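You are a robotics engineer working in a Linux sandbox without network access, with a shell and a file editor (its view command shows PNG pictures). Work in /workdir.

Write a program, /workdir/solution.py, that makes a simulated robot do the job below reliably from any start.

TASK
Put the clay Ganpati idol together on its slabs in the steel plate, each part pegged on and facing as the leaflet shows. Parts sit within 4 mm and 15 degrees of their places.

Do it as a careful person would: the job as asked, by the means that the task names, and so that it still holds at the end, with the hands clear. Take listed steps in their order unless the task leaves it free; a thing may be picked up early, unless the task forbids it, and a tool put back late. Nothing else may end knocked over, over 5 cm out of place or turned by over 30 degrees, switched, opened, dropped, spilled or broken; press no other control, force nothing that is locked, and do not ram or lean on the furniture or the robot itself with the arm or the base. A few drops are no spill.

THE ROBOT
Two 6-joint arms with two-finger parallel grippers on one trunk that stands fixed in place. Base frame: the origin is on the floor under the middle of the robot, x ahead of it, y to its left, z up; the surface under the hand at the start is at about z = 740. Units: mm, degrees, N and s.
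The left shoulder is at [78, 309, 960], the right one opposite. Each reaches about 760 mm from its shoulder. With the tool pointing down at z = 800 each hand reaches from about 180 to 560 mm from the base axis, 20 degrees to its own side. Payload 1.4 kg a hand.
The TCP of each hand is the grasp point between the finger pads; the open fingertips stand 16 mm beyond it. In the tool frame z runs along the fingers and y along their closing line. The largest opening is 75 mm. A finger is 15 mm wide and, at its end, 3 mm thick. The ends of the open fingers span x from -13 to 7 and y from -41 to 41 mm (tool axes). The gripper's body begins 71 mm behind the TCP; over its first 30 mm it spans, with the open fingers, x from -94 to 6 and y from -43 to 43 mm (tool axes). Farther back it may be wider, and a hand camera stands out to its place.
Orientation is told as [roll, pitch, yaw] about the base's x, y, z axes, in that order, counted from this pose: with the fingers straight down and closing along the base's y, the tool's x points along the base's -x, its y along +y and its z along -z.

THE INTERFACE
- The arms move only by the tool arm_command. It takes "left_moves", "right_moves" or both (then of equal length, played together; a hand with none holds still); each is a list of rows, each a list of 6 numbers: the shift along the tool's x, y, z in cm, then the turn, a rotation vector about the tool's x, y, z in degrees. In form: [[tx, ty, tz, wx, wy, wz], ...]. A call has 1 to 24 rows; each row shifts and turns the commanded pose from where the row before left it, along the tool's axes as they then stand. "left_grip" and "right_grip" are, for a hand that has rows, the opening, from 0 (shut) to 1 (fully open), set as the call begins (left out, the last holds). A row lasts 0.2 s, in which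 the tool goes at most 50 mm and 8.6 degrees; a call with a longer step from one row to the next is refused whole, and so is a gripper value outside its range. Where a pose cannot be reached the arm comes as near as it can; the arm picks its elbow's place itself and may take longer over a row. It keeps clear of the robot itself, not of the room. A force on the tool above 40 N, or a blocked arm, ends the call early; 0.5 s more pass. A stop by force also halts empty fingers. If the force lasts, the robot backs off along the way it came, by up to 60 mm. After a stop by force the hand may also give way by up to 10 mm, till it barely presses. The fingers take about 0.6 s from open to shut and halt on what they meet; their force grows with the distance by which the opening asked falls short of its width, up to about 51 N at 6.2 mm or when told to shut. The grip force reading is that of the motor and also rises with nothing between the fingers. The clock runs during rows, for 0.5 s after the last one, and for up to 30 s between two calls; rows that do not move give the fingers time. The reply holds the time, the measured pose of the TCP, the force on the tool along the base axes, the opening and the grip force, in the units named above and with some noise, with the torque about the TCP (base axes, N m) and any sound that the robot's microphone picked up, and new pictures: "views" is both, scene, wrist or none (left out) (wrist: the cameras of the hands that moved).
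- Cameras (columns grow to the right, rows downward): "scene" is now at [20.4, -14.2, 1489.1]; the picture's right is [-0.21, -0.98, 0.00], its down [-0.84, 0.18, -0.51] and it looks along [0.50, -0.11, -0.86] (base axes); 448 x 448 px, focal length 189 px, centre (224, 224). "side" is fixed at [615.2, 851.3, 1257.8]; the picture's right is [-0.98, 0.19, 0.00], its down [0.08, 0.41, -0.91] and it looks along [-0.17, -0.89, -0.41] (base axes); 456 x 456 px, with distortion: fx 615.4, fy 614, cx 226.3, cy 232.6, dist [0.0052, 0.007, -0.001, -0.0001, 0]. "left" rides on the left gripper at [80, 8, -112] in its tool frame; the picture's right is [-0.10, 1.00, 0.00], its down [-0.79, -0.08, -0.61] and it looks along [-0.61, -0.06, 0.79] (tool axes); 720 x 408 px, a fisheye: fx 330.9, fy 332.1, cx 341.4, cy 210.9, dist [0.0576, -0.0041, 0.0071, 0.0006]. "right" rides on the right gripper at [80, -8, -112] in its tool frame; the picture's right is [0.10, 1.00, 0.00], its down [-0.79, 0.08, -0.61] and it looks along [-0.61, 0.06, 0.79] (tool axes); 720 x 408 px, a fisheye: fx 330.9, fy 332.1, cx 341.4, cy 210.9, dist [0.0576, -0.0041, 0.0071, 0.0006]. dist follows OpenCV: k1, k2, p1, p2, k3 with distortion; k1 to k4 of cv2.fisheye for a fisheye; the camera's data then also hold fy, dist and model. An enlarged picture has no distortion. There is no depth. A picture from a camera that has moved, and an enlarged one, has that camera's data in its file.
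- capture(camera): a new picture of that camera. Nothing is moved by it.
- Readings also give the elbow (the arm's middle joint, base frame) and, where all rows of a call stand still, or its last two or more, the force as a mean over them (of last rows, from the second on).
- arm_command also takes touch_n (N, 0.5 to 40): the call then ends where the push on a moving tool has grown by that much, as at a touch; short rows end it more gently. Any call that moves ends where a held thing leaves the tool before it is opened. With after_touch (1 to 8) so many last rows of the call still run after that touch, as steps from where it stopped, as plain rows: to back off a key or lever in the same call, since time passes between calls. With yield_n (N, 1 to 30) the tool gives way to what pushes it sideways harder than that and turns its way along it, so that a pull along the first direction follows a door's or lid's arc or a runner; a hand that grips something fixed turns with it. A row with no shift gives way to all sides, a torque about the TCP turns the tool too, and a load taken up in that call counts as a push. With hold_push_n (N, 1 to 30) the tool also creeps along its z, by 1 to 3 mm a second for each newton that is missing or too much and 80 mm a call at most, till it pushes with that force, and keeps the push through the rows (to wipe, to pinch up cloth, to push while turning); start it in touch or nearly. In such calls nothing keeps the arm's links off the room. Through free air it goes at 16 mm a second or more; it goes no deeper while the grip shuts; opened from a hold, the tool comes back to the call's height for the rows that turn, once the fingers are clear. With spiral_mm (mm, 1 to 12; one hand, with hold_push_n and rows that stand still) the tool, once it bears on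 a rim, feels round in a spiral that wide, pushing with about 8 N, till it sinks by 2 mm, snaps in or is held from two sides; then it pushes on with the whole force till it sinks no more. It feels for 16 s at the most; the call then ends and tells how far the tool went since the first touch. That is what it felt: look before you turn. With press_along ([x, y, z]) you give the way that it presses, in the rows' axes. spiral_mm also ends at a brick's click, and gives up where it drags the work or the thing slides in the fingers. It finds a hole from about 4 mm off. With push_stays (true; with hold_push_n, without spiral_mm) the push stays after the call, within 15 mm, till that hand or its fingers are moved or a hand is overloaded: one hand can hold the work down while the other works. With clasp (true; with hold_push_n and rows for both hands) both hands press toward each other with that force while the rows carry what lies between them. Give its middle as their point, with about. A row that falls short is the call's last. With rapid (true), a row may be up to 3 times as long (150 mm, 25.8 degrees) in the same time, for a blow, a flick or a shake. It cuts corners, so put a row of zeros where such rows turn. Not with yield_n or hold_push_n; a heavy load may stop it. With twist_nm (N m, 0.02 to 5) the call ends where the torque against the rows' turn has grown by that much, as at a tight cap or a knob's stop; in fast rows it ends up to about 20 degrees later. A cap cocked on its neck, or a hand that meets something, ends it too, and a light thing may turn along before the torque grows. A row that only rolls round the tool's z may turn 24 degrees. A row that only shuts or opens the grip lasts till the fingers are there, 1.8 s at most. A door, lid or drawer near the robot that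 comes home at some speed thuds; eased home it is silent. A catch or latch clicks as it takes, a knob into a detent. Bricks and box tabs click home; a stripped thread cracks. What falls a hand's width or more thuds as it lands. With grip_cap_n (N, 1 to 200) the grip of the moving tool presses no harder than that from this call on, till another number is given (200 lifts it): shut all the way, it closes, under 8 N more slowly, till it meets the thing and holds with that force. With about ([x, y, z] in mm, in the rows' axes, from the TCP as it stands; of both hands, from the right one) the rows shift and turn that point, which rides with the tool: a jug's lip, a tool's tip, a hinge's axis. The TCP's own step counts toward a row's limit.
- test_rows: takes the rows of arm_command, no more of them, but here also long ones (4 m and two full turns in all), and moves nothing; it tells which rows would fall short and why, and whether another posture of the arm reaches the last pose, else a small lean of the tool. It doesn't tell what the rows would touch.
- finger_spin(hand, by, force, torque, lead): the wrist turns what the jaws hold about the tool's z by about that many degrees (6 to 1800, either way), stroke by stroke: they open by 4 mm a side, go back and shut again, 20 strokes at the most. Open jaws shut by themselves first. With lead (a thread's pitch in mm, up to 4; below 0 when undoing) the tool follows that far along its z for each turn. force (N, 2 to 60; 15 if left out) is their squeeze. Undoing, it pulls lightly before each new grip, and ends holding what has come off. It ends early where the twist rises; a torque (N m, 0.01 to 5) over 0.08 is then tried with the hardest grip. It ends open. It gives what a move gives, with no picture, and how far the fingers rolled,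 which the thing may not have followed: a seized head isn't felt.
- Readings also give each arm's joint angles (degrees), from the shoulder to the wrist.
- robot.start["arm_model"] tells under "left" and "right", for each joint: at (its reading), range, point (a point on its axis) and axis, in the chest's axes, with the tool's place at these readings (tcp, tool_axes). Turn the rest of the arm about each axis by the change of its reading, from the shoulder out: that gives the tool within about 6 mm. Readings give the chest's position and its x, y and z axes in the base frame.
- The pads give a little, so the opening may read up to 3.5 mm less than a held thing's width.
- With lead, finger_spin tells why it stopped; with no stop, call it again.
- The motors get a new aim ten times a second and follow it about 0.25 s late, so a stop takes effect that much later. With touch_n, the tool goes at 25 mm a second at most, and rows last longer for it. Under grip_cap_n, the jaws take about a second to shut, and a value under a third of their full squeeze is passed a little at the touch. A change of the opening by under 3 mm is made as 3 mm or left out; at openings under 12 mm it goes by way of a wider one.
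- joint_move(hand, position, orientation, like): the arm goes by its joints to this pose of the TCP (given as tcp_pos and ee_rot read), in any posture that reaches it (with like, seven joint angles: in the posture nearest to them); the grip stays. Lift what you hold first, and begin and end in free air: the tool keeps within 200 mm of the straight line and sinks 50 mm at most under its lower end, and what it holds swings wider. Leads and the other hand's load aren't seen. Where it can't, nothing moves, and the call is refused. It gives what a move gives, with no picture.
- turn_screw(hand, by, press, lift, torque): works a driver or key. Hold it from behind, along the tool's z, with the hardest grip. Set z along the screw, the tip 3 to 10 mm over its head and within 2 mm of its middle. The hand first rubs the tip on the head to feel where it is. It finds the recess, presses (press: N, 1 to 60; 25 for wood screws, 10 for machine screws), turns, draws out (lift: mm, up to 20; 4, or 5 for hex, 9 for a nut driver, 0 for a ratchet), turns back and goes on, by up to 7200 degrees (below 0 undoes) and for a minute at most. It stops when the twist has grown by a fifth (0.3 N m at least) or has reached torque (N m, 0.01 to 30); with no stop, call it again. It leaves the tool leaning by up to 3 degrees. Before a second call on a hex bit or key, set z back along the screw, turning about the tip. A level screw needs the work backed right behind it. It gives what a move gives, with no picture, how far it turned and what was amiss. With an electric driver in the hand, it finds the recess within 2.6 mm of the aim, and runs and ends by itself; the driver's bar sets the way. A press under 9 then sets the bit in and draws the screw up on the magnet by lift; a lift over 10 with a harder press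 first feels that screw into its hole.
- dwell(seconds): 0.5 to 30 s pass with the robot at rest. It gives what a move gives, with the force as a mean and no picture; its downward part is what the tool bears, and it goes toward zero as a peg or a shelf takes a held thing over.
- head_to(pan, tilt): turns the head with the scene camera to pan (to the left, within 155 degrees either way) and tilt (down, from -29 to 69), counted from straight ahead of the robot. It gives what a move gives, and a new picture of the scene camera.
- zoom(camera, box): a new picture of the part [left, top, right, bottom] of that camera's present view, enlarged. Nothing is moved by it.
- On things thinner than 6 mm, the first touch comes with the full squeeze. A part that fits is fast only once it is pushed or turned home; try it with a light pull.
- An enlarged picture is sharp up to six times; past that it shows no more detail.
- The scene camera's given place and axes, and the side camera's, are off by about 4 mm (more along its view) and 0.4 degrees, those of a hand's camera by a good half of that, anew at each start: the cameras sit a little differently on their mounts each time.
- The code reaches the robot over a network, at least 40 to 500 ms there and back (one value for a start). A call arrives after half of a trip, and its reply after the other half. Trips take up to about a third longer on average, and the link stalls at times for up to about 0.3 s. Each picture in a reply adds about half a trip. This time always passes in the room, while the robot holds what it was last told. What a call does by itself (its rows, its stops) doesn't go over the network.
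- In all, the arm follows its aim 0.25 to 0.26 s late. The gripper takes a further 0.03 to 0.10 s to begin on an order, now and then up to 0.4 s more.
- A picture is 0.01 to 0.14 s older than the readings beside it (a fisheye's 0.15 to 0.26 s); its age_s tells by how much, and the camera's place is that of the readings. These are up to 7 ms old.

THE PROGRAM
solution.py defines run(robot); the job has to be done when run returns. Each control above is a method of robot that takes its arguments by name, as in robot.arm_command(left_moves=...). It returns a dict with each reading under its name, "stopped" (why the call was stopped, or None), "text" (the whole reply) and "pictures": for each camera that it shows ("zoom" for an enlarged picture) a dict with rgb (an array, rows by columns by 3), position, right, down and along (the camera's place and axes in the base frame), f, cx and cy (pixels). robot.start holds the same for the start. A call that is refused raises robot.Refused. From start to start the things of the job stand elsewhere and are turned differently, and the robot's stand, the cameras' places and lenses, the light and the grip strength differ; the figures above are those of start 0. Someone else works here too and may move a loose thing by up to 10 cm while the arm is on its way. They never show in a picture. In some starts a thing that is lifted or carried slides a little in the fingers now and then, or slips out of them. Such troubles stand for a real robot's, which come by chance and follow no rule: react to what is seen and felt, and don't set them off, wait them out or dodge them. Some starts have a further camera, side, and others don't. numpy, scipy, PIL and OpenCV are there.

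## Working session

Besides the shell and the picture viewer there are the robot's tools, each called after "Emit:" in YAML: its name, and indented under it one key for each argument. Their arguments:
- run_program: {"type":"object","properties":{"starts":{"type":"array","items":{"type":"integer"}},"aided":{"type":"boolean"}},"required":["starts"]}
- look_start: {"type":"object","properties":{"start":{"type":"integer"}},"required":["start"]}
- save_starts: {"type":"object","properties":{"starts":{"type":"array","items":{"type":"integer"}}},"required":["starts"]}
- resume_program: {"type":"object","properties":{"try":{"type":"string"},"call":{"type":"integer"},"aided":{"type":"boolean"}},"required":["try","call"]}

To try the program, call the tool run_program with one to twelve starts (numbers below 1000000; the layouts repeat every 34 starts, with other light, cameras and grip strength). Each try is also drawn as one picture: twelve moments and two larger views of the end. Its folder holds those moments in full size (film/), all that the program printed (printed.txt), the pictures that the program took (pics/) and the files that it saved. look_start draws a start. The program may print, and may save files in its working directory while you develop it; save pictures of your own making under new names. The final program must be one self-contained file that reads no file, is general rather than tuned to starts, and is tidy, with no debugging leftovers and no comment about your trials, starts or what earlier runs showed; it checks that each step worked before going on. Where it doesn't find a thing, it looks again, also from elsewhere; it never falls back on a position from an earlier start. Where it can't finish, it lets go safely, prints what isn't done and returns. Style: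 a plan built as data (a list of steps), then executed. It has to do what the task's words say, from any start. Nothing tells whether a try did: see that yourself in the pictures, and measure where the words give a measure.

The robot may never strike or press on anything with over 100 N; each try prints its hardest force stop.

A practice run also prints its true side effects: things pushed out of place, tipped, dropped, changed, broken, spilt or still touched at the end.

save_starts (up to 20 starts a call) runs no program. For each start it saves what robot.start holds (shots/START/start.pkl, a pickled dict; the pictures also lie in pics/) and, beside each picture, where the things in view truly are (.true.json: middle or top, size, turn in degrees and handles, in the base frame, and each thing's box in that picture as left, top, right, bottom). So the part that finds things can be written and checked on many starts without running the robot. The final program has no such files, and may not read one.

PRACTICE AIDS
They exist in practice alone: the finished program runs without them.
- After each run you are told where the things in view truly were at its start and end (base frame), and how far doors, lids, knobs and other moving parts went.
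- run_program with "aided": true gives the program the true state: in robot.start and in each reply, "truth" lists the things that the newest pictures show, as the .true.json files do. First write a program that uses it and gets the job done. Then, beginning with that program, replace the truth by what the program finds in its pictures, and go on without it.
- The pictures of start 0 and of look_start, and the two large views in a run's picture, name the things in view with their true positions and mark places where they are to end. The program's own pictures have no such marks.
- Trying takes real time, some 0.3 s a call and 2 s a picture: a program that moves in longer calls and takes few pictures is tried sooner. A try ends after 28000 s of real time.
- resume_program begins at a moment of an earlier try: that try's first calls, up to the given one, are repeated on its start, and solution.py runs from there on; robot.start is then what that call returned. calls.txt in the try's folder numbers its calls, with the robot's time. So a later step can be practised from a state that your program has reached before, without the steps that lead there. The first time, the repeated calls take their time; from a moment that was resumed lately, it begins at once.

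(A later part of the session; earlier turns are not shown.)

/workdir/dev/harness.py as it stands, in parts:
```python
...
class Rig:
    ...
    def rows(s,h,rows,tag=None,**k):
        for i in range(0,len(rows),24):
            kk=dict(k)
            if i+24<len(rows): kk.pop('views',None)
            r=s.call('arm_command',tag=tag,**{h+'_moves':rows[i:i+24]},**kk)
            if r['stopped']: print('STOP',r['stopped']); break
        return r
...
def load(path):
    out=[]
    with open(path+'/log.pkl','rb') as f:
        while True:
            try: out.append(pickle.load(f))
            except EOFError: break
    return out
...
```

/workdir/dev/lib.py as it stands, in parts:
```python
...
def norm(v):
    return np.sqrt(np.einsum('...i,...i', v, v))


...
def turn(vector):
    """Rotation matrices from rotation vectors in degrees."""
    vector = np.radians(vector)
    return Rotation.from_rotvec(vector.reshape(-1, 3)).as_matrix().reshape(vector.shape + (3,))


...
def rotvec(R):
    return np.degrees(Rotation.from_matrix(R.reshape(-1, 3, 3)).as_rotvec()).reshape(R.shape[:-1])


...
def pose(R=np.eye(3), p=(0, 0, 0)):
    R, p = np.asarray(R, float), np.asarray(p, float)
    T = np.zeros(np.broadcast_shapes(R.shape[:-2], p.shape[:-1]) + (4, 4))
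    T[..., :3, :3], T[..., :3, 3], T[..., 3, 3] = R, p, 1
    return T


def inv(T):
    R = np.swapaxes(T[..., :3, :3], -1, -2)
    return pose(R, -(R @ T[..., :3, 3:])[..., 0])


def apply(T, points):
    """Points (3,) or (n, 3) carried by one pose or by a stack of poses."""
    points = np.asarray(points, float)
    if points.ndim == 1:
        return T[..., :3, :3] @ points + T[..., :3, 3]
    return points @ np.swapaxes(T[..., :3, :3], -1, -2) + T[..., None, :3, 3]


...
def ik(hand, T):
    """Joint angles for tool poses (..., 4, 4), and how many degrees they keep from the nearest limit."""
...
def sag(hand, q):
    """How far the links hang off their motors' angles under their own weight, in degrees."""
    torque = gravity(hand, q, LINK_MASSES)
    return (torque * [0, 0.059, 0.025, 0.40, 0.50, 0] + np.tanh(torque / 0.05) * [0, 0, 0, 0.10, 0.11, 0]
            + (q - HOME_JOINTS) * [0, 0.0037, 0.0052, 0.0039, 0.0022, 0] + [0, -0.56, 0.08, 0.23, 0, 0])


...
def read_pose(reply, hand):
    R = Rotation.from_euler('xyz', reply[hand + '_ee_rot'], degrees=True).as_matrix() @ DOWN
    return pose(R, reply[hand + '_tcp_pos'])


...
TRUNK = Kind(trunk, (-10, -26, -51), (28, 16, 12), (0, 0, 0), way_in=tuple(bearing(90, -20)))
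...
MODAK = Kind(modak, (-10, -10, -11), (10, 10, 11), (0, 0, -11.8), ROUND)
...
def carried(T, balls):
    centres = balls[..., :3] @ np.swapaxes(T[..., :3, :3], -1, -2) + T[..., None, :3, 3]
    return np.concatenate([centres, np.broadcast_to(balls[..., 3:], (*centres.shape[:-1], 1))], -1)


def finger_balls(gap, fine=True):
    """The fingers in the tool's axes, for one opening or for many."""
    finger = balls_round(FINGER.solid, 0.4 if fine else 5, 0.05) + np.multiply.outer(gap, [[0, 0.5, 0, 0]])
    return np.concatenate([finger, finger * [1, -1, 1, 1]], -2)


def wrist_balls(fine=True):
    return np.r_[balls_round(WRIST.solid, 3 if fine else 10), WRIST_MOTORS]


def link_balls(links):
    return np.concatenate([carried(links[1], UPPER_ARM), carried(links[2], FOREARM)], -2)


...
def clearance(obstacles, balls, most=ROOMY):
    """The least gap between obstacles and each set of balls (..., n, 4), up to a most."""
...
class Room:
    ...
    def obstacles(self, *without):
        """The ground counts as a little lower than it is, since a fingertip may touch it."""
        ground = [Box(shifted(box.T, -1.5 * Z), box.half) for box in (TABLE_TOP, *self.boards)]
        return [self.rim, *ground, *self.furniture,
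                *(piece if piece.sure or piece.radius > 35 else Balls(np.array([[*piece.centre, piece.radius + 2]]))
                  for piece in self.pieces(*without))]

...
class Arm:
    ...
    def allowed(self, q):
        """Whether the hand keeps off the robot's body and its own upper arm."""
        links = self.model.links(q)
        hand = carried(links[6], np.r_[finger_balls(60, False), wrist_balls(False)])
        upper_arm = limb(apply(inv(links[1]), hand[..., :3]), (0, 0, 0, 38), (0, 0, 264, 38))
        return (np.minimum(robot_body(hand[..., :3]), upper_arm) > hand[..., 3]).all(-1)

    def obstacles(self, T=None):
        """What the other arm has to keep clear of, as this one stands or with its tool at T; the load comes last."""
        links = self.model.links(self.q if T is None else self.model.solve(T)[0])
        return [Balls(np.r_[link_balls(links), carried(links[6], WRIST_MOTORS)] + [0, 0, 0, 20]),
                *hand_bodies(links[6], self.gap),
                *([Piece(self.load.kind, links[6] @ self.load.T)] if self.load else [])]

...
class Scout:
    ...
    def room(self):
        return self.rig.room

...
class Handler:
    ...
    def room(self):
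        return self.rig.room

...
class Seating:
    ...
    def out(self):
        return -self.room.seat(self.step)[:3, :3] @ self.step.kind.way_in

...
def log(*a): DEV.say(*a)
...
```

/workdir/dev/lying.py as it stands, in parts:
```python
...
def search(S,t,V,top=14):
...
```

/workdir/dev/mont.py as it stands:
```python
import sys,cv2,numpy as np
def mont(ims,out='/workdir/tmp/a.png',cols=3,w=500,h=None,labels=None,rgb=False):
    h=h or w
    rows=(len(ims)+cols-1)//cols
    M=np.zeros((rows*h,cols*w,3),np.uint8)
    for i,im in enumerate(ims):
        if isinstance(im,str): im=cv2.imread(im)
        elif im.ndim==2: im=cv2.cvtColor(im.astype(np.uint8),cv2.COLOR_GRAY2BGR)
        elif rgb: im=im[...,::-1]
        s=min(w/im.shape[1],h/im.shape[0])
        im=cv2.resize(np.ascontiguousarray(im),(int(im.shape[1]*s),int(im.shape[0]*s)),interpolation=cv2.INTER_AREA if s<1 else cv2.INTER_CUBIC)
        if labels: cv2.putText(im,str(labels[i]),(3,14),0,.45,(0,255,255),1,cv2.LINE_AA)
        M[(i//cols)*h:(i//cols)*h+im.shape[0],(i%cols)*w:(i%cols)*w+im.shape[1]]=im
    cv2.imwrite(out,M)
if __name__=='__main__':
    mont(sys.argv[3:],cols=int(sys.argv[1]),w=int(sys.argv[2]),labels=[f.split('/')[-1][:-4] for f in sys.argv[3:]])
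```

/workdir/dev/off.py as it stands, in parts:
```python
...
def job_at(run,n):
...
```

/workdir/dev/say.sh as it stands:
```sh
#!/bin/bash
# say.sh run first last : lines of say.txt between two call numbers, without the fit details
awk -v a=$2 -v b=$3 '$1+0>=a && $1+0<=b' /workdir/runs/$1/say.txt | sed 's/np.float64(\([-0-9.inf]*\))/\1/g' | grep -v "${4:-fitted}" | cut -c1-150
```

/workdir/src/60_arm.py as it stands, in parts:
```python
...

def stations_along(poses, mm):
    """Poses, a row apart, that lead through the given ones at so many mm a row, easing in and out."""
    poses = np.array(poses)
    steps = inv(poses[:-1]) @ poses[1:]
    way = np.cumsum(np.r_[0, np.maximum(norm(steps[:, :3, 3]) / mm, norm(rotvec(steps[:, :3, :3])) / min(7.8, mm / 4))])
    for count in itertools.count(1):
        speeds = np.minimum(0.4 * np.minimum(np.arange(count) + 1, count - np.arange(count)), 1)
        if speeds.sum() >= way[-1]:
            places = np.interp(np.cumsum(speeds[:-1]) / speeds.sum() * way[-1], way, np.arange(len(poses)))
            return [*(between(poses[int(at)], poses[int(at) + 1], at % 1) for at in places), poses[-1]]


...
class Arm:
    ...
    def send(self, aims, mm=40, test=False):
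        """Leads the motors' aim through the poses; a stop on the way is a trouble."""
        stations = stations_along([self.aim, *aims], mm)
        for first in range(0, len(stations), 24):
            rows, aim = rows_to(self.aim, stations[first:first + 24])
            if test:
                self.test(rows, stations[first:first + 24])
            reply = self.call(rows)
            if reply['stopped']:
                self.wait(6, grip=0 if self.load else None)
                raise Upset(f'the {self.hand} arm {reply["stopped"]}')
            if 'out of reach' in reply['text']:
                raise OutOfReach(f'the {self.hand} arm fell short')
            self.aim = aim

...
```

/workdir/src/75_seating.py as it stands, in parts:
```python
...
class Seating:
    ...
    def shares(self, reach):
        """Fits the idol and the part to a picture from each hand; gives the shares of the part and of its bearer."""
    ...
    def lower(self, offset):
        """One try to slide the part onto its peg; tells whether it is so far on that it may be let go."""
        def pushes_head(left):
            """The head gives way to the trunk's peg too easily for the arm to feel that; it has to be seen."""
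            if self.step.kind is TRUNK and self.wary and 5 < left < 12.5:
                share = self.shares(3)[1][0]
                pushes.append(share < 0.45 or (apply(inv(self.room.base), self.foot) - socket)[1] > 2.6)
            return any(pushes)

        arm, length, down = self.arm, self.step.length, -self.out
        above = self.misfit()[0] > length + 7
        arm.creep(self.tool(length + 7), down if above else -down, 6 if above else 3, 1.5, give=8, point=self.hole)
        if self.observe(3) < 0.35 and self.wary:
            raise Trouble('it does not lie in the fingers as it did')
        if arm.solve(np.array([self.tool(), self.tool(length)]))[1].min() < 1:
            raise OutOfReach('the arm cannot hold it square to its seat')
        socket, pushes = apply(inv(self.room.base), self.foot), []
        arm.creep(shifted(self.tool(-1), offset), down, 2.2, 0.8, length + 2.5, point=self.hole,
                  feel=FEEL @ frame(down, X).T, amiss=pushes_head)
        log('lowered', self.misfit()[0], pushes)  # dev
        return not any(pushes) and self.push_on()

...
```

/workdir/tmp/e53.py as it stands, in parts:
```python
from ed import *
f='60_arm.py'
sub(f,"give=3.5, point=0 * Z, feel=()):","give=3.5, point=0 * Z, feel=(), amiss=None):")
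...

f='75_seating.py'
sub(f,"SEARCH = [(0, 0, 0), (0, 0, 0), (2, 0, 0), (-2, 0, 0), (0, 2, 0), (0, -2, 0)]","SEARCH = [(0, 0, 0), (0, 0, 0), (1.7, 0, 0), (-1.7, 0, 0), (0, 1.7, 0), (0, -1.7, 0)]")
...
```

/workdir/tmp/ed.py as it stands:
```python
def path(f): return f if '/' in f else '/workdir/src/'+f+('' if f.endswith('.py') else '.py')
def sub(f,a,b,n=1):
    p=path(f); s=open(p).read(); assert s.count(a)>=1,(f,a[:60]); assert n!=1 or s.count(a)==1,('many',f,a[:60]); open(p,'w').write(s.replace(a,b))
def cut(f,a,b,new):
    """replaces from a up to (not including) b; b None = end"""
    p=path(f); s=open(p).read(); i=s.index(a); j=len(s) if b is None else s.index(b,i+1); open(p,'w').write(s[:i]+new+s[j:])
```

View /workdir/tmp/a.png

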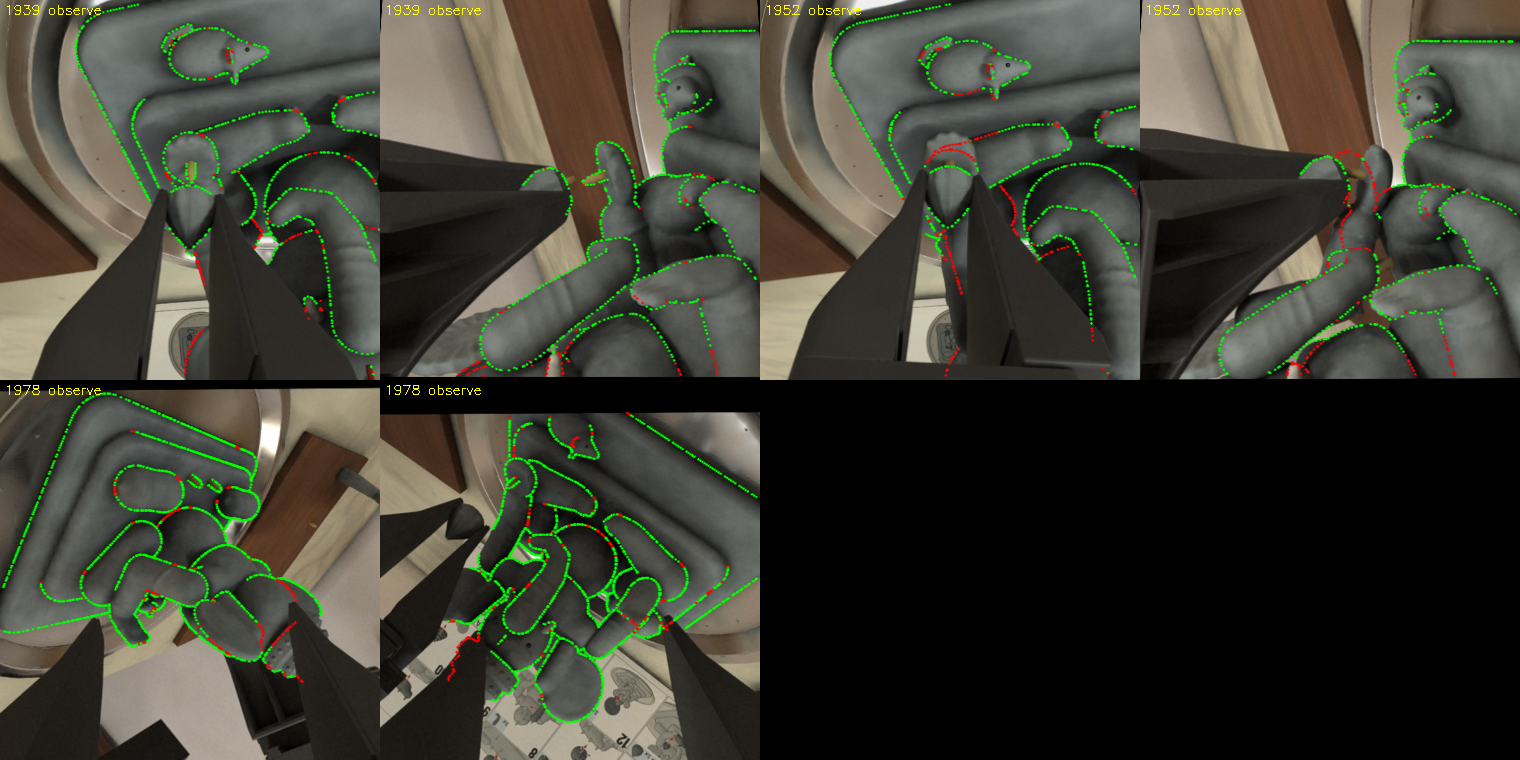

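```bash
cd /workdir && cat > tmp/e54.py <<'E'
from ed import *
f='75_seating.py'
cut(f,"        def pushes_head(left):","        arm, length, down",'''        def tips_bearer(left):
            """The head and the open hand give way too easily for the arm to feel that; it has to be seen."""
            if self.step.kind in (TRUNK, MODAK) and self.wary and 3.5 < left < length - 3:
                share = self.shares(3)[1][0]
                pushes.append(share < 0.45 or (apply(inv(self.room.base), self.foot) - foot) @ self.step.kind.way_in > 2.6)
            return any(pushes)

''')
sub(f,"socket, pushes = ","foot, pushes = ")
sub(f,"amiss=pushes_head","amiss=tips_bearer")
E
cd tmp && python e54.py && cd .. && python build.py; cat > tmp/bl2.py <<'E'
import sys; sys.path.insert(0,'/workdir/dev')
from off import *
run,n,hand=sys.argv[1],int(sys.argv[2]),sys.argv[3]
job,step=job_at(run,int(sys.argv[4]) if len(sys.argv)>4 else n)
arm=next(a for a in job.rig.arms if a.hand==hand)
L=load('/workdir/runs/'+run)
for e in L:
    if n-3<=e['_n']<=n+1 and hand+'_tcp_pos' in e:
        q=ik(hand,read_pose(e,hand))[0]; qq=q+sag(hand,q)+arm.model.zeros
        print(e['_n'],'q',q,'read',np.array(e[hand+'_joint angles']),'allowed',arm.allowed(qq[None]))
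        links=arm.model.links(qq)
        for o in job.room.obstacles():
            g=[clearance([o],b,100) for b in (carried(links[6],finger_balls(75)),carried(links[6],wrist_balls()),link_balls(links))]
            if min(g)<40: print('    ',getattr(getattr(getattr(o,'kind',None),'shape',None),'__name__',type(o).__name__),o.centre,getattr(o,'half',''),np.array(g))
        if e['_n']==n: print(e['_args'])
print([(b.centre,b.half) for b in job.room.furniture])
E
python tmp/bl2.py 026_start32 62 left 260
```

```text
59 q [-50.5  68.2  33.1  47.3 -14.3  83. ] read [ 50.5  68.    0.   33.4  47.1  75.8 -83. ] allowed [ True]
62 q [-45.9  28.2 121.5 -29.8 -14.1 103.1] read [  45.9   28.2    0.   121.4  -29.8   75.9 -103.1] allowed [ True]
{'left_moves': [[-0.27, 0.18, -0.05, -1.59, 0.04, 1.27], [0.63, 0.72, -0.75, -4.63, 0.15, 3.7], [0.69, 0.12, -1.52, -5.75, 0.6, 4.65], [0.45, -0.55, -2.28, -5.64, 1.06, 4.69], [0.1, -0.99, -3.13, -5.5, 1.5, 4.74], [-0.2, -0.85, -3.04, -4.13, 1.44, 3.7], [-0.15, -0.35, -1.55, -1.84, 0.72, 1.68]]}
63 q [-45.8  28.2 119.8 -29.6 -14.2 103.1] read [  45.9   28.2    0.   119.8  -29.6   75.8 -103.1] allowed [ True]
[(array([  505.1, -1234. ,   940. ]), array([1000,  200,  500])), (array([  504.2, -1059. ,  1580. ]), array([1000,  200,  500])), (array([597.2, 126.6, 721. ]), array([ 11.,  11., 100.])), (array([507.7, 132.2, 664. ]), array([  3.,   3., 100.])), (array([ 567.1, -597.1,  664. ]), array([  3.,  16., 100.])), (array([ 491.1, -613.6,  664. ]), array([  3.,   3., 100.])), (array([690.9, 344.8, 672. ]), array([ 92.3,  99.6, 100. ])), (array([589.1, 559.8, 672. ]), array([ 26.7,  37.1, 100. ])), (array([ 833. , -203.7,  791.9]), array([228, 100, 200]))]
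```

```bash
cd /workdir && bash dev/say.sh 026_start91 1780 2100 'STATE\|arrived\|way True\|fitted' | head -70
```

```text
1785 t3387 seen modak True 1.0 [-6.8  2.8  0.6]
1785 t3387 direct [(5.4, 'left')]
1785 t3387 PICK modak left 19 30
1792 t3403 sighted 1.0 [ 0.9 -0.   0.5] [ 0.2 -0.2  0.1]
1798 t3412 sighted 1.0 [0.2 0.3 0. ] [ 0.2 -0.2 -0.2]
1805 t3427 gripped 19.1 17.4 17.1 [ 0.2  0.5 -0.8]
1811 t3436 load 1 1.0 [-0.5 -0.8 -0.1] [ 0.2 -0.4  0.9] 17.4
1811 t3436 onward [(1.8, 'seat')]
1820 t3450 load 1 1.0 [1.  0.9 1.6] [-0.8  0.3 -0.5] 17.4
1827 t3462 shares 0.78 0.89 [35.2  1.4]
1834 t3473 shares 0.65 0.89 [14.4  0.9]
1847 t3506 lowered 1.43
1850 t3507 shares 0.48 0.93 [0.1 0.2]
1860 t3524 shares 0.74 0.94 [0.9 0.4]
1870 t3544 seen halo True 0.85 [ 1.  -0.4 -1.2]
1870 t3544 direct [(50.1, 'right')]
1870 t3544 detours left 0 []
1870 t3544 detours right 25 [(58.5, 'rest'), (27.8, 'rest'), (27.7, 'rest')]
1870 t3544 PICK halo right 19 61
1884 t3579 sighted 0.87 [10.2  2.1  1.4] [ 0.  -0.5  0.2]
1890 t3594 TROUBLE halo the fingers met something on their way
1909 t3619 seen halo True 0.78 [-7.2 -0.7 -2. ]
1909 t3619 direct [(43.7, 'right')]
1909 t3619 detours left 0 []
1909 t3619 detours right 20 [(59.5, 'rest'), (28.8, 'rest'), (30.5, 'rest')]
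1909 t3619 PICK halo right 18 70
1917 t3641 sighted 0.71 [13.6  1.2  2.2] [0.1 0.4 0.1]
1926 t3656 sighted 0.08 [-0.3 -0.1  1.1] [ 0.2 -0.3  0.2]
1932 t3669 TROUBLE halo it is not where it was seen
1936 t3676 STOPPED stopped in row 10 (right hand): the arm was blocked; the commanded pose is now the measured one
1941 t3684 TROUBLE halo the right arm stopped in row 10 (right hand): the arm was blocked; the commanded pose is now the measured one
1972 t3737 AUDIT right bolster 0.69 [0.3 0.6]; left bolster 0.93 [0.2 1. ]; belly 0.80 [0.4 0.7]; right leg 0.83 [1.5 3.6]; left leg 0.84 [0.4 0.5]; m
1984 t3760 seen halo True 0.84 [-18.8   4.1  -1.4]
1984 t3760 direct [(52.4, 'right')]
1984 t3760 detours left 0 []
1984 t3760 detours right 23 [(60.6, 'rest'), (30.0, 'rest'), (31.1, 'rest')]
1984 t3760 PICK halo right 18 61
1992 t3782 sighted 0.83 [9.1 3.4 2.3] [ 0.4  0.1 -0.1]
2002 t3802 TROUBLE halo the fingers met something on their way
2015 t3822 seen halo True 0.87 [-8.5 -3.7 -1.5]
2015 t3822 direct []
2015 t3822 detours left 0 []
2015 t3822 detours right 25 [(62.7, 'rest'), (32.5, 'rest'), (34.6, 'rest')]
2015 t3822 PICK halo right 17 75
2023 t3846 sighted 0.7 [6.7 1.9 0.3] [0.  0.3 0.2]
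2030 t3858 sighted 0.52 [-3.5 -1.7 -1.1] [ 0.  -0.1  0.7]
2036 t3872 gripped 16.9 9.2 25.0 [-1.8 -1.   0.8]
2046 t3904 onward [(49.3, 'rest'), (19.1, 'rest'), (31.3, 'rest')]
2068 t3950 put down 0.4
2093 t3995 seen halo True 0.83 [-2.4  1.5 -3.9]
2093 t3995 direct [(3.3, 'left')]
2093 t3995 PICK halo left 10 48
2098 t4009 sighted 0.81 [-0.9  0.6 -0.3] [0.3 0.1 0.4]
```

```bash
cd /workdir && python dev/show.py 026_start91 c 1884 1890 | cut -c1-70; python dev/show.py 026_start91 c 1917 1932 | cut -c1-70; python dev/show.py 026_start91 1870 1884 1917 1926; python tmp/bl2.py 026_start91 1936 right; python tmp/bl2.py 026_start91 1926 right | head -12
```

```text
1884 61.1 9.505699992158178 0.0 [1.3 0.9 0. ]
1885 51.2 4.5409609536513456 1.1 [2.2 2.4 1.4]
1886 49.2 2.570240561489895 10.1 [-0.2  1.6  2.6]
1887 8.0 6.00904558330976e-14 0.0 [-3.2 -0.8  0.1]
1888 4.5 1.3575720459778744 -0.1 [ 2.5  1.6 -1.3]
1889 3.1 2.8535425628629505 2.1 [ 1.2  0.5 -0.3]
1890 0.5 4.849373782616864 2.5 [0.2 0.  0.1]
1917 45.7 15.592838626592613 0.0 [-1.1 -0.7 -0.2]
1918 35.4 10.634998416356487 0.7 [ 3.3  1.1 -1.3]
1919 25.3 9.3898907514636 1.6 [0.9 0.  0.3]
1920 17.7 12.622404673773131 5.0 [0.8 0.3 0.2]
1921 2.8 0.7615257289610706 1.1 [ 1.7  1.5 -0.2]
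1922 1.3 4.681184391403208 2.4 [ 0.6  0.6 -0.4]
1923 -1.1 3.609276860990396 1.3 [-0.8 -0.1  0.5]
1924 -1.5 1.7646321391434803 0.9 [ 1.4  0.  -0.4]
1926 14.0 5.686997561049295e-14 0.0 [ 1.2  0.4 -0. ]
1927 12.2 4.767647374228322 1.7 [ 0.2  0.3 -0.7]
1928 7.5 3.0093928284655678 0.5 [0.8 1.1 0. ]
1929 5.0 5.670723864454585 1.5 [-1.7 -0.2  0.6]
1930 2.1 7.312612953869987 2.1 [-0.3  0.2  0. ]
1931 -0.0 9.518918460102237 2.1 [-2.1 -0.8 -0.6]
1933 q [  7.5  77.2  28.3  79.8 -69.2  88.8] read [  7.5  77.    0.   28.6  79.5 159.1  88.6] allowed [ True]
     Balls [438.6 -99.  749. ]  [100.   31.5 100. ]
     halo [ 601.1 -445.4  830.4]  [ 17.   60.1 100. ]
1934 q [  7.5  77.1  28.3  79.8 -69.2  88.8] read [  7.5  77.    0.   28.6  79.5 159.1  88.6] allowed [ True]
     Balls [438.6 -99.  749. ]  [100.   31.6 100. ]
     halo [ 601.1 -445.4  830.4]  [ 16.9  60.1 100. ]
1936 q [  6.8  37.5  63.2  48.2 -25.9  93.4] read [  6.8  37.4   0.   63.3  48.1 115.9  93.5] allowed [ True]
{'right_moves': [[0.25, 0.06, -0.1, -0.15, 2.4, 0.92], [-0.73, 0.6, -1.08, -1.53, 4.03, 3.79], [-0.85, 0.81, -1.54, -2.17, 5.1, 4.55], [-0.74, 0.92, -1.75, -2.47, 5.13, 4.34], [-0.61, 1.02, -1.95, -2.76, 5.19, 4.12], [-0.46, 1.11, -2.14, -3.02, 5.23, 3.86], [-0.28, 1.19, -2.31, -3.26, 5.29, 3.58], [-0.09, 1.24, -2.47, -3.48, 5.35, 3.25], [0.11, 1.04, -2.08, -2.93, 4.33, 2.37], [0.13, 0.55, -1.06, -1.5, 2.19, 1.09]]}
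1937 q [  6.8  37.4  62.3  48.2 -25.9  93.4] read [  6.8  37.4   0.   62.4  48.1 115.9  93.5] allowed [ True]
[(array([  484.7, -1076.7,   940. ]), array([1000,  200,  500])), (array([ 485.2, -901.7, 1580. ]), array([1000,  200,  500])), (array([598. , 273.7, 721. ]), array([ 11.,  11., 100.])), (array([508.6, 280.3, 664. ]), array([  3.,   3., 100.])), (array([ 581.7, -449.7,  664. ]), array([  3.,  16., 100.])), (array([ 504.6, -460. ,  664. ]), array([  3.,   3., 100.])), (array([695.2, 494.6, 672. ]), array([111.3,  60.2, 100. ])), (array([820.1, -51.6, 791.9]), array([228, 100, 200]))]
1923 q [  2.8  80.5  22.9  67.9 -68.8  75.9] read [  2.8  80.5   0.   23.   67.8 158.7  75.8] allowed [ True]
     Box [600.    0.  638.5] [ 600. 1500.  100.] [ 83.5  39.8 100. ]
     Box [ 456.1 -396.6  650.5] [127.4 163.7 100. ] [ 71.5  28.2 100. ]
     halo [ 594.7 -445.9  830.2]  [ 19.7  27.2 100. ]
1924 q [  2.8  80.6  23.   68.2 -68.7  76. ] read [  2.8  80.4   0.   23.4  67.8 158.7  75.9] allowed [ True]
     Box [600.    0.  638.5] [ 600. 1500.  100.] [ 81.9  38.2 100. ]
     Box [ 456.1 -396.6  650.5] [127.4 163.7 100. ] [ 69.9  26.7 100. ]
     halo [ 594.7 -445.9  830.2]  [ 20.7  26.7 100. ]
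1925 q [  2.8  79.9  24.5  67.1 -68.7  75.7] read [  2.8  80.4   0.   23.5  67.8 158.7  75.9] allowed [ True]
     Box [600.    0.  638.5] [ 600. 1500.  100.] [ 81.8  38.1 100. ]
     Box [ 456.1 -396.6  650.5] [127.4 163.7 100. ] [ 69.8  26.6 100. ]
     halo [ 594.7 -445.9  830.2]  [ 20.6  26.7 100. ]
```

View /workdir/tmp/a.png

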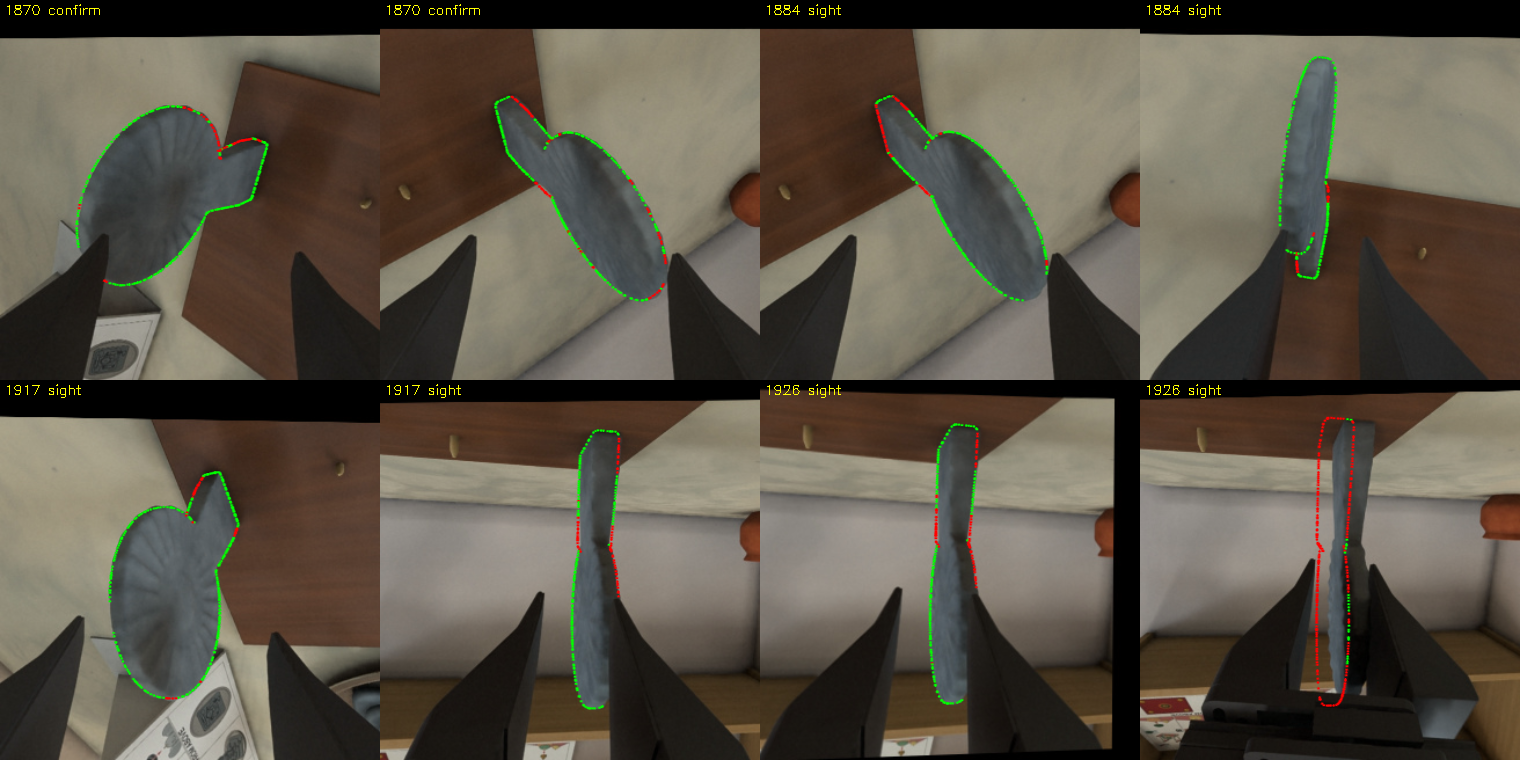

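```bash
cd /workdir && cat > tmp/bl3.py <<'E'
import sys,glob; sys.path.insert(0,'/workdir/dev')
from data import *
import lib
np.set_printoptions(precision=1,suppress=True,linewidth=200)
for d in sorted(glob.glob('/workdir/runs/02[256]_start*')):
    if 'was blocked' not in open(d+'/say.txt').read(): continue
    prev=None; E=[]
    with open(d+'/log.pkl','rb') as f:
        while True:
            try: e=pickle.load(f)
            except Exception: break
            if 'left_tcp_pos' in e and e['_name']!='test_rows': E.append({k:v for k,v in e.items() if k!='pictures'})
    for i,e in enumerate(E):
        if 'was blocked' in (e.get('stopped') or ''):
            hand='left' if 'left_moves' in e['_args'] else 'right'; rows=np.array(e['_args'][hand+'_moves']); T=read_pose(E[i-1],hand); q0=ik(hand,T)[0]
            import re; k=int(re.search(r'row (\d+)',e['stopped'])[1])
            for r in rows[:k]: T=T@pose(turn(r[3:]),10*r[:3])
            R=read_pose(e,hand); R2=read_pose(E[i+1],hand)
            print(d[-12:],e['_n'],hand,'row',k,'of',len(rows),'dt %.1f'%(e['t']-E[i-1]['t']),'q0',q0,'dq',ik(hand,T)[0]-ik(hand,R)[0],'off',(T-R)[:3,3],'F',np.array(e[hand+'_ft_force']),'later',(R2-R)[:3,3])
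E
python tmp/bl3.py
```

```text
022_start117 421 left row 3 of 3 dt 1.6 q0 [-46.7  73.2  27.9  64.5  28.5 -61.6] dq [ 0.4 -3.2  1.8 -3.9 -0.6  0.7] off [ 13.4 -11.4  23.3] F [ 1.9 -2.   2.2] later [ 6.2 -5.2 12.2]
022_start117 425 left row 6 of 6 dt 2.2 q0 [-46.7  74.8  27.   65.9  28.6 -61.5] dq [ 0.2  0.9 -5.   3.4 -0.   0.6] off [ 3.7 -0.7 14.5] F [ 3.5 -2.9 -0.4] later [ 5.1 -5.7  9.2]
022_start117 504 left row 6 of 6 dt 3.7 q0 [-45.9  70.   34.6  52.5  24.1 -44. ] dq [-0.   3.6 -6.5  7.8 -1.2  0.2] off [-13.3   8.9  -9.3] F [ 2.1 -2.9 -1.6] later [-3.   3.   1.7]
022_start117 1353 left row 6 of 6 dt 2.3 q0 [-11.1  80.6  28.9  28.4  29.8 -38.3] dq [ 0.2  2.  -9.8  4.7 -0.8  0. ] off [12.8 -2.3 32. ] F [ 2.  -1.3 -1.5] later [-4.6  1.1 -8.4]
/025_start58 3129 right row 20 of 20 dt 5.5 q0 [ 49.5  35.3  52.3 -28.9  69.5 114.5] dq [ -1.6   1.9  14.9 -16.6  -0.2   0.6] off [-15.4 -33.4 -74.6] F [-0.2  0.2 -1. ] later [-0.8  0.1 -2.1]
/025_start61 894 right row 13 of 24 dt 3.9 q0 [-100.   -10.   105.1   74.2    0.6   -1.8] dq [ 16.1  10.   -4.1 -10.6   4.2  -5.8] off [113.8   8.1 -41.9] F [ 0.  -1.4  0.2] later [ 0.2 -1.7 -1.4]
/025_start61 901 right row 5 of 15 dt 1.7 q0 [-68.   15.5  80.9  84.   26.6 -33.7] dq [ 23.5   7.9   2.4 -15.1   4.   12.3] off [134.8  68.2 -49.7] F [-0.3  1.1 -1.1] later [-0.8 -2.2 -0.8]
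/025_start61 908 right row 5 of 15 dt 1.7 q0 [-68.   14.9  82.2  82.2  29.4 -23.2] dq [ 24.1   8.6   0.5 -12.3   2.9   8.1] off [128.9  73.2 -46.8] F [ 0.2 -1.2  0.9] later [-0.2 -0.6 -0.4]
/025_start61 915 right row 5 of 15 dt 1.7 q0 [-68.   14.5  83.3  80.5  32.4 -13.2] dq [ 25.   10.5  -3.2 -10.8   2.8   8. ] off [135.   72.5 -42.9] F [ 0.  -0.3  0.2] later [ 0.  -0.2 -0.1]
/025_start61 922 right row 5 of 15 dt 1.7 q0 [-68.   15.   82.2  82.8  33.8  -7.2] dq [ 24.1  11.7  -2.8 -10.5   3.4   7.9] off [128.   71.8 -49.9] F [-0.5 -0.7  1.6] later [ 0.7 -1.6 -0.7]
/025_start61 929 right row 5 of 14 dt 1.7 q0 [-68.   15.1  81.9  83.5  36.3   2. ] dq [ 25.5  11.9  -2.  -11.9   3.3  11.1] off [132.4  81.8 -53. ] F [-0.2  0.7  0.7] later [ 0.1 -0.5 -0.2]
/025_start61 936 right row 5 of 14 dt 1.6 q0 [-67.9  15.2  81.7  84.7  38.   12.6] dq [ 28.    7.9   2.5 -15.9   1.3   3.4] off [127.7  96.1 -56.3] F [-0.5  0.  -0.1] later [-0.3 -0.9 -0.6]
/025_start61 943 right row 5 of 14 dt 1.7 q0 [-67.9  14.7  82.8  83.1  38.   15.7] dq [ 26.3   8.1   2.8 -15.9   2.    6.2] off [124.8  91.3 -55.1] F [-0.7  0.   0.2] later [ 0.3 -0.8 -0.6]
/025_start61 950 right row 5 of 14 dt 1.7 q0 [-67.8  14.   84.4  80.6  38.5  21.1] dq [ 27.9  10.2  -2.4 -12.7   1.1  -1. ] off [130.1  91.5 -51. ] F [0.  1.1 0.4] later [-0.1 -0.1  0. ]
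/025_start61 957 right row 5 of 14 dt 1.6 q0 [-67.7  14.1  84.1  81.6  38.5  20.8] dq [ 27.1  12.   -2.8 -12.5   2.1   6. ] off [132.   89.1 -55.2] F [-0.6  0.   0.7] later [ 0.  -0.8 -0.2]
/025_start61 964 right row 5 of 14 dt 1.6 q0 [-67.7  14.5  83.1  84.1  39.6  25.5] dq [ 25.1  10.5   3.5 -18.    4.4   6.9] off [123.6  87.3 -66.8] F [-0.3 -0.6  1. ] later [ 0.  -0.5 -0.5]
/025_start61 971 right row 5 of 14 dt 1.8 q0 [-67.7  14.3  83.8  83.5  42.2  33.2] dq [ 25.4  12.8   0.2 -14.3   4.1   8.2] off [125.   89.3 -65.9] F [-0.7 -1.2  0.4] later [ 0.4 -1.1 -1.5]
/025_start61 978 right row 5 of 14 dt 1.7 q0 [-67.7  14.4  83.5  84.3  44.9  41.7] dq [ 27.5  11.8  -3.3 -14.9  -0.2  -2. ] off [125.   88.6 -63.2] F [-1.3 -0.6  1.1] later [ 0.3 -2.1 -1. ]
/025_start61 985 right row 5 of 15 dt 1.8 q0 [-67.6  15.4  81.8  88.3  45.1  40.8] dq [ 24.3  12.9  -2.1 -11.1   2.7  11. ] off [120.7  82.8 -60.7] F [-1.  -0.5  1.4] later [-0.2 -0.6 -0.7]
/025_start61 992 right row 4 of 14 dt 1.6 q0 [-67.6  15.5  81.7  88.7  47.4  54.6] dq [ 19.3   8.5   2.1 -14.8   1.4   0.3] off [ 92.8  60.6 -58. ] F [-0.5 -1.1  0.2] later [ 0.  -1.2 -1. ]
/025_start61 999 right row 5 of 14 dt 1.7 q0 [-67.6  15.   83.   87.   48.5  55.1] dq [ 27.6   8.1   0.8 -16.4  -2.4  -0.8] off [114.1 101.2 -61.9] F [-0.9  0.4 -0.1] later [-0.2 -0.3 -0.3]
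/025_start61 1006 right row 5 of 14 dt 1.7 q0 [-67.5  14.9  83.1  87.6  47.   54.9] dq [ 24.3  10.6   3.9 -19.5   1.9   7.6] off [116.3  84.8 -76.6] F [-1.  -0.3  0.5] later [-0.2 -1.5 -1.3]
/026_start32 62 left row 7 of 7 dt 3.1 q0 [-50.5  68.2  33.1  47.3 -14.3  83. ] dq [-0.6 -1.4 -2.2  2.5  1.1 -0.1] off [ 3.2 -7.2 18.5] F [-1.5  0.7 -0.3] later [ 5.9 -5.3 10.6]
/026_start91 1936 right row 10 of 10 dt 4.8 q0 [  7.5  77.1  28.3  79.8 -69.2  88.8] dq [-0.4  0.6 -4.   2.7  0.6  0.2] off [ 3.8 -1.9 14.7] F [-2.1 -0.2 -1.1] later [2.7 0.5 6.2]
```

```bash
cd /workdir && cat > tmp/e55.py <<'E'
from ed import *
f='60_arm.py'
sub(f,'''def stations_along(poses, mm):
    """Poses, a row apart, that lead through the given ones at so many mm a row, easing in and out."""''','''def stations_along(hand, poses, mm):
    """Poses, a row apart, that lead through the given ones at so many mm a row, easing in and out.

    No joint is hurried, since the arm would swing past its aim."""''')
sub(f,'''    way = np.cumsum(np.r_[0, np.maximum(norm(steps[:, :3, 3]) / mm, norm(rotvec(steps[:, :3, :3])) / min(7.8, mm / 4))])
''','''    rows = [norm(steps[:, :3, 3]) / mm, norm(rotvec(steps[:, :3, :3])) / min(7.8, mm / 4),
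            abs(np.diff(ik(hand, poses)[0], axis=0)[:, :3]).max(1) / 6.5]
    way = np.cumsum(np.r_[0, np.max(rows, 0)])
''')
sub(f,"stations_along([self.aim, *aims], mm)","stations_along(self.hand, [self.aim, *aims], mm)")
E
cd tmp && python e55.py && cd .. && python build.py; bash dev/say.sh 026_start95 1840 2345 'STATE\|arrived\|way True\|fitted\|detours' | grep -v "^$" | sed -n 1,200p | grep -n "TROUBLE\|AUDIT\|PICK\|seen\|sighted\|gripped\|lowered" | cut -d: -f2- | head -50; grep AUDIT runs/026_start95/say.txt | cut -c1-500
```

```text
1874 t2874 lowered -0.57
1901 t2908 seen halo True 0.92 [-2.1 -0.5  1.5]
1901 t2908 PICK halo right 25 72
1911 t2931 sighted 0.8 [ 0.5  0.7 -0.2] [0.2 0.  0.1]
1918 t2940 sighted 0.68 [ 0.2 -0.5 -0.4] [ 0.3 -0.  -0. ]
1926 t2954 gripped 24.5 11.7 22.4 [-7.2 -3.  -2.9]
1952 t2996 sighted 0.98 [-3.8 -1.6 -3.1] [-0.9  0.  -0.5]
1960 t3011 sighted 0.61 [ 0.6  0.3 -1.5] [ 0.3 -0.4  0. ]
1967 t3021 sighted 0.73 [ 0.2  0.  -0.2] [ 0.1 -0.3  0. ]
1975 t3034 gripped 10.2 8.8 41.2 [ 0.  -0.2  0.2]
2039 t3128 lowered -0.82
2091 t3201 AUDIT right bolster 0.92 [0.6 0.6]; left bolster 0.93 [0.6 0.5]; belly 0.84 [0.8 1.3]; right leg 0.93 [0.9 0.4]; left leg 0.86 [0.9 0.4]; m
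2091 t3201 TROUBLE left ear unseated False
2101 t3216 seen ear True 0.84 [ 1.2 -1.6  0.7]
2101 t3216 seen ear False 0.47 [-22.4  -2.5   6. ]
2101 t3216 PICK ear left 5 48
2114 t3247 sighted 0.93 [-2.6 -0.7 -1.7] [-0.2 -0.7 -0.6]
2119 t3253 sighted 0.45 [ 1.1 -0.3  0.3] [-0.1 -0.3 -0. ]
2120 t3256 TROUBLE left ear it is not where it was seen
2140 t3283 seen ear True 0.91 [0.6 2.4 2.3]
2140 t3283 seen ear False 0.33 [-5.5  2.3 -3.5]
2140 t3283 PICK ear left 5 48
2152 t3311 sighted 0.92 [-0.1 -1.1 -1. ] [-0.2 -0.1 -0.3]
2158 t3319 sighted 0.49 [ 0.5 -0.3 -0.6] [ 0.2 -0.1  0.5]
2163 t3326 sighted 0.37 [-0.6 -0.1  0.4] [-0.3  0.2 -0. ]
2168 t3336 TROUBLE left ear it is not where it was seen
2186 t3362 seen ear True 0.87 [0.2 0.8 0.9]
2186 t3362 PICK ear left 5 48
2198 t3389 sighted 0.91 [-0.7 -0.8 -2.7] [-0.3 -0.1  0.4]
2205 t3401 sighted 0.85 [-0.6 -1.3  2. ] [-0.3 -0.5  0. ]
2211 t3409 sighted 0.43 [ 0.4 -0.1 -0.2] [-0.1  0.   0. ]
2217 t3420 TROUBLE left ear it is not where it was seen
2238 t3448 seen ear True 0.93 [2.7 1.6 0.2]
2238 t3448 seen ear False 0.56 [-13.5  -5.1  14.3]
2238 t3448 PICK ear left 14 48
2250 t3476 sighted 0.81 [-2.4 -1.5 -0.5] [ 0.1 -1.1  0.1]
2255 t3482 sighted 0.65 [ 0.9 -0.1  0.1] [ 0.4  0.  -0.4]
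2262 t3490 sighted 0.73 [-0.6 -0.2 -0.1] [-0.  -0.1 -0.1]
2270 t3504 gripped 13.8 12.5 17.2 [ 0.8 -0.7  0.9]
2320 t3577 lowered -0.76
2091 t3201 AUDIT right bolster 0.92 [0.6 0.6]; left bolster 0.93 [0.6 0.5]; belly 0.84 [0.8 1.3]; right leg 0.93 [0.9 0.4]; left leg 0.86 [0.9 0.4]; mouse 0.68 [0.8 0.6]; chest 0.90 [1.1 1.7]; blessing arm 0.76 [1.1 0.4]; open-handed arm 0.89 [1.1 1.3]; head 0.78 [1.2 1.6]; trunk 0.96 [1.4 3.4]; right ear 0.96 [2.5 6.5]; left ear 0.82 [ 4.3 11.7]; crown 0.82 [0.7 0.5]; modak 0.87 [1.1 0.7]; halo 0.79 [1.  0.6];
2382 t3670 AUDIT right bolster 0.83 [0.4 0.9]; left bolster 0.88 [0.4 0.6]; belly 0.83 [0.9 1.4]; right leg 0.89 [0.8 0.8]; left leg 0.88 [0.9 0.4]; mouse 0.70 [0.5 1.4]; chest 0.88 [1.6 2.4]; blessing arm 0.79 [1.  0.7]; open-handed arm 0.93 [1.1 1.2]; head 0.74 [0.9 1.8]; trunk 0.96 [1.6 3.3]; right ear 0.97 [2.9 6.9]; left ear 0.98 [2.7 6.2]; crown 0.84 [0.6 0.4]; modak 0.93 [1.  0.6]; halo 0.74 [0.8 0.4];
```

```bash
cd /workdir && n=$(grep "does not go onto" runs/026_start89/say.txt | head -1 | cut -d' ' -f1); bash dev/say.sh 026_start89 $((n-230)) $((n+160)) 'STATE\|arrived\|way True\|detours' | cut -c1-140
```

```text
2325 t3179 fitted idol [ 0.4 -0.2 -0.1 -1.4  1.2 -1.3] cam [-1.8  1.3  0.7] ('load', array([-0.4,  0.5, -0.4,  0.7,  0.2,  1.2]))
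2325 t3179 shares 0.76 0.88 [ 43.5 113.5]
2331 t3188 fitted idol [ 0.1 -0.   0.2  3.  -0.1 -0.5] cam [1.1 1.2 0.2] ('load', array([-0.1, -0. ,  0.1, -0.6, -0.1,  2.4]))
2331 t3188 shares 0.75 0.86 [ 43.9 113.3]
2354 t3220 fitted idol [-0.5  0.2  0.1 -0.3  0.8  1.2] cam [ 2.1 -0.  -0.9] ('load', array([-0.2, -0.2,  0.9,  1.3, -0.1, -3.1]))
2354 t3220 shares 0.67 0.77 [27.3  6.8]
2370 t3242 fitted idol [-0.2 -0.1 -0.2 -0.7 -0.8  0.1] cam [ 1.2 -0.7 -0.9] ('load', array([ 0.1, -0.1, -0.1,  0.2,  0.1, -0.8]))
2370 t3242 shares 0.67 0.8 [15.9  1.7]
2390 t3283 lowered 10.81
2393 t3284 fitted idol [-0.  -0.  -0.1 -0.8 -0.5 -0.3] cam [ 0.1 -1.  -1.3] ('load', array([-0.1, -0.2,  0.1,  0.1, -0. , -0.4]))
2393 t3284 shares 0.62 0.77 [11.8  3. ]
2401 t3296 fitted idol [-0.1 -0.   0.1  0.2 -0.2  0.7] cam [ 0.5 -1.2 -0.6] ('load', array([ 0.1, -0.1, -0.1, -0.4,  0. ,  0.2]))
2401 t3296 shares 0.71 0.79 [12.   6.6]
2419 t3329 lowered 10.94
2422 t3330 fitted idol [-0.1  0.  -0.1 -0.1 -0.  -0.3] cam [ 0.4 -1.  -1. ] ('load', array([-0.1, -0.1,  0.1,  0.4, -0.1, -0.3]))
2422 t3330 shares 0.66 0.79 [11.6  3.5]
2429 t3341 fitted idol [-0.  -0.   0.   0.1 -0.3 -0.1] cam [ 0.6 -1.4 -1.2] ('load', array([ 0.2, -0.1, -0.1, -0.2,  0.1, -0. ]))
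2429 t3341 shares 0.66 0.82 [11.8  6.6]
2447 t3374 lowered 10.61
2450 t3375 fitted idol [-0.1  0.  -0.1 -0.1 -0.  -0.3] cam [ 0.4 -1.2 -1.4] ('load', array([-0.2, -0.1,  0.2,  0.3, -0. , -0.3]))
2450 t3375 shares 0.66 0.82 [11.5  1.9]
2463 t3393 fitted idol [-0.   0.   0.1 -0.2 -0.1  0.2] cam [ 0.2 -1.3 -1.2] ('load', array([ 0.1, -0.1, -0.2, -0.2, -0. ,  0.3]))
2463 t3393 shares 0.66 0.78 [11.9  6.8]
2481 t3424 lowered 10.97
2484 t3425 fitted idol [-0.   0.1 -0.1 -0.2 -0.   0.1] cam [ 0.1 -0.8 -1.2] ('load', array([ 0. , -0.1,  0.1, -0.2, -0. ,  0. ]))
2484 t3425 shares 0.64 0.77 [11.7  5.4]
2493 t3438 fitted idol [-0.1 -0.  -0.   0.1 -0.   0.3] cam [ 0.2 -0.8 -0.9] ('load', array([-0.2, -0.1, -0.1,  0.1, -0. ,  0. ]))
2493 t3438 shares 0.66 0.81 [12.1  7. ]
2511 t3469 lowered 10.38
2514 t3470 fitted idol [-0.   0.   0.   0.2 -0.1 -0.6] cam [ 0.3 -0.9 -1.6] ('load', array([ 0.1, -0. ,  0.2,  0. , -0. ,  0. ]))
2514 t3470 shares 0.66 0.8 [11.7  2.7]
2522 t3482 fitted idol [ 0.   0.  -0.  -0.3 -0.3  0.5] cam [ 0.  -1.1 -1. ] ('load', array([ 0.1, -0. , -0.2, -0.2,  0.1,  0. ]))
2522 t3482 shares 0.65 0.78 [12.   6.9]
2540 t3514 lowered 10.81
2543 t3515 fitted idol [-0.   0.1  0.   0.3  0.4  0.2] cam [ 0.4 -0.7 -0.8] ('load', array([-0.1, -0.1,  0. ,  0.7,  0. , -0.1]))
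2543 t3515 shares 0.68 0.78 [11.2  6.2]
2548 t3525 TROUBLE halo it does not go onto its peg
2563 t3540 fitted idol [0.3 0.1 0.1 0.  0.5 0.1] cam [-0.7  1.8 -0.4] [-0.7  0.8 -0.3] ('modak', array([-0.4,  0.4,  0. , -0.2, -0.3,  0.2])
2563 t3540 AUDIT right bolster 0.94 [0.2 2.1]; left bolster 0.92 [0.5 0.9]; belly 0.98 [0.7 1.3]; right leg 0.93 [0.6 0.4]; left leg 0.90 [0
2563 t3540 onward [(9.9, 'seat')]
2574 t3552 fitted idol [ 0.2 -0.1  0.1  0.8  1.  -0.4] cam [ 0.4  2.1 -0. ] ('load', array([ 0.2,  1.5, -0.7, -1.8, -0.1,  1.8]))
2574 t3552 shares 0.76 0.98 [ 49.6 114. ]
2578 t3556 fitted idol [ 0.1 -0.  -0.  -0.2 -0.6  0. ] cam [ 0.4  1.4 -0. ] ('load', array([ 0.1,  0.2,  0.2, -0.3,  0.2,  1. ]))
2578 t3556 shares 0.8 0.98 [ 49.3 114. ]
2595 t3573 fitted idol [-0.4 -0.  -0.1 -0.4 -2.  -0. ] cam [-0.1 -1.1 -1.1] ('load', array([ 0.4, -0. ,  0.4,  0.2, -0.3,  0.6]))
2595 t3573 shares 0.56 0.86 [32.3  6.5]
2608 t3587 fitted idol [-0.3  0.2  0.1  0.6  0.8  0.1] cam [ 0.7 -0.3 -0.7] ('load', array([ 0.2, -0.1, -0.1, -0.2,  0.1, -0.3]))
2608 t3587 shares 0.58 0.62 [18.3  2.9]
2628 t3622 lowered 12.16
2631 t3622 fitted idol [-0.  -0.1 -0.1 -0.7 -0.1 -0.1] cam [-0.1 -0.3 -1. ] ('load', array([-0.1, -0.1,  0.1,  0.1,  0. , -0.5]))
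2631 t3622 shares 0.6 0.87 [13.2  3. ]
2638 t3633 fitted idol [ 0.   0.   0.1 -0.5 -0.4  0. ] cam [-0.6 -0.7 -1. ] ('load', array([-0.1, -0.1, -0.1,  0. ,  0.1, -0.3]))
2638 t3633 shares 0.56 0.83 [12.8  6.8]
2655 t3662 lowered 12.42
2658 t3663 fitted idol [-0.   0.  -0.   0.4  0.   0. ] cam [-0.2 -0.8 -1.1] ('load', array([-0. , -0.1, -0. ,  0. ,  0.1, -0.1]))
2658 t3663 shares 0.61 0.88 [13.   5.1]
2665 t3674 fitted idol [ 0.   0.  -0.   0.1 -0.  -0.1] cam [-0.1 -0.8 -1.2] ('load', array([-0.1, -0.1, -0. , -0. , -0.1,  0.1]))
2665 t3674 shares 0.56 0.88 [12.9  7.5]
2682 t3705 lowered -1.48
2686 t3707 fitted idol [ 0.   0.  -0.   0.3  0.2 -0.1] cam [ 0.2 -0.6 -1.3] ('load', array([-0.2, -0.1, -0.4,  0.1,  0.5, -1. ]))
2686 t3707 shares 0.63 0.82 [-0.3  0.8]
2697 t3721 fitted idol [-0.  -0.2  0.   0.2  0.5 -0.3] cam [ 0.4 -0.  -1.8] ('halo', array([-0.5, -0.5,  0.6, -0.2, -0.2, -0.4]))
2697 t3721 shares 0.69 0.8 [1.3 1. ]
```

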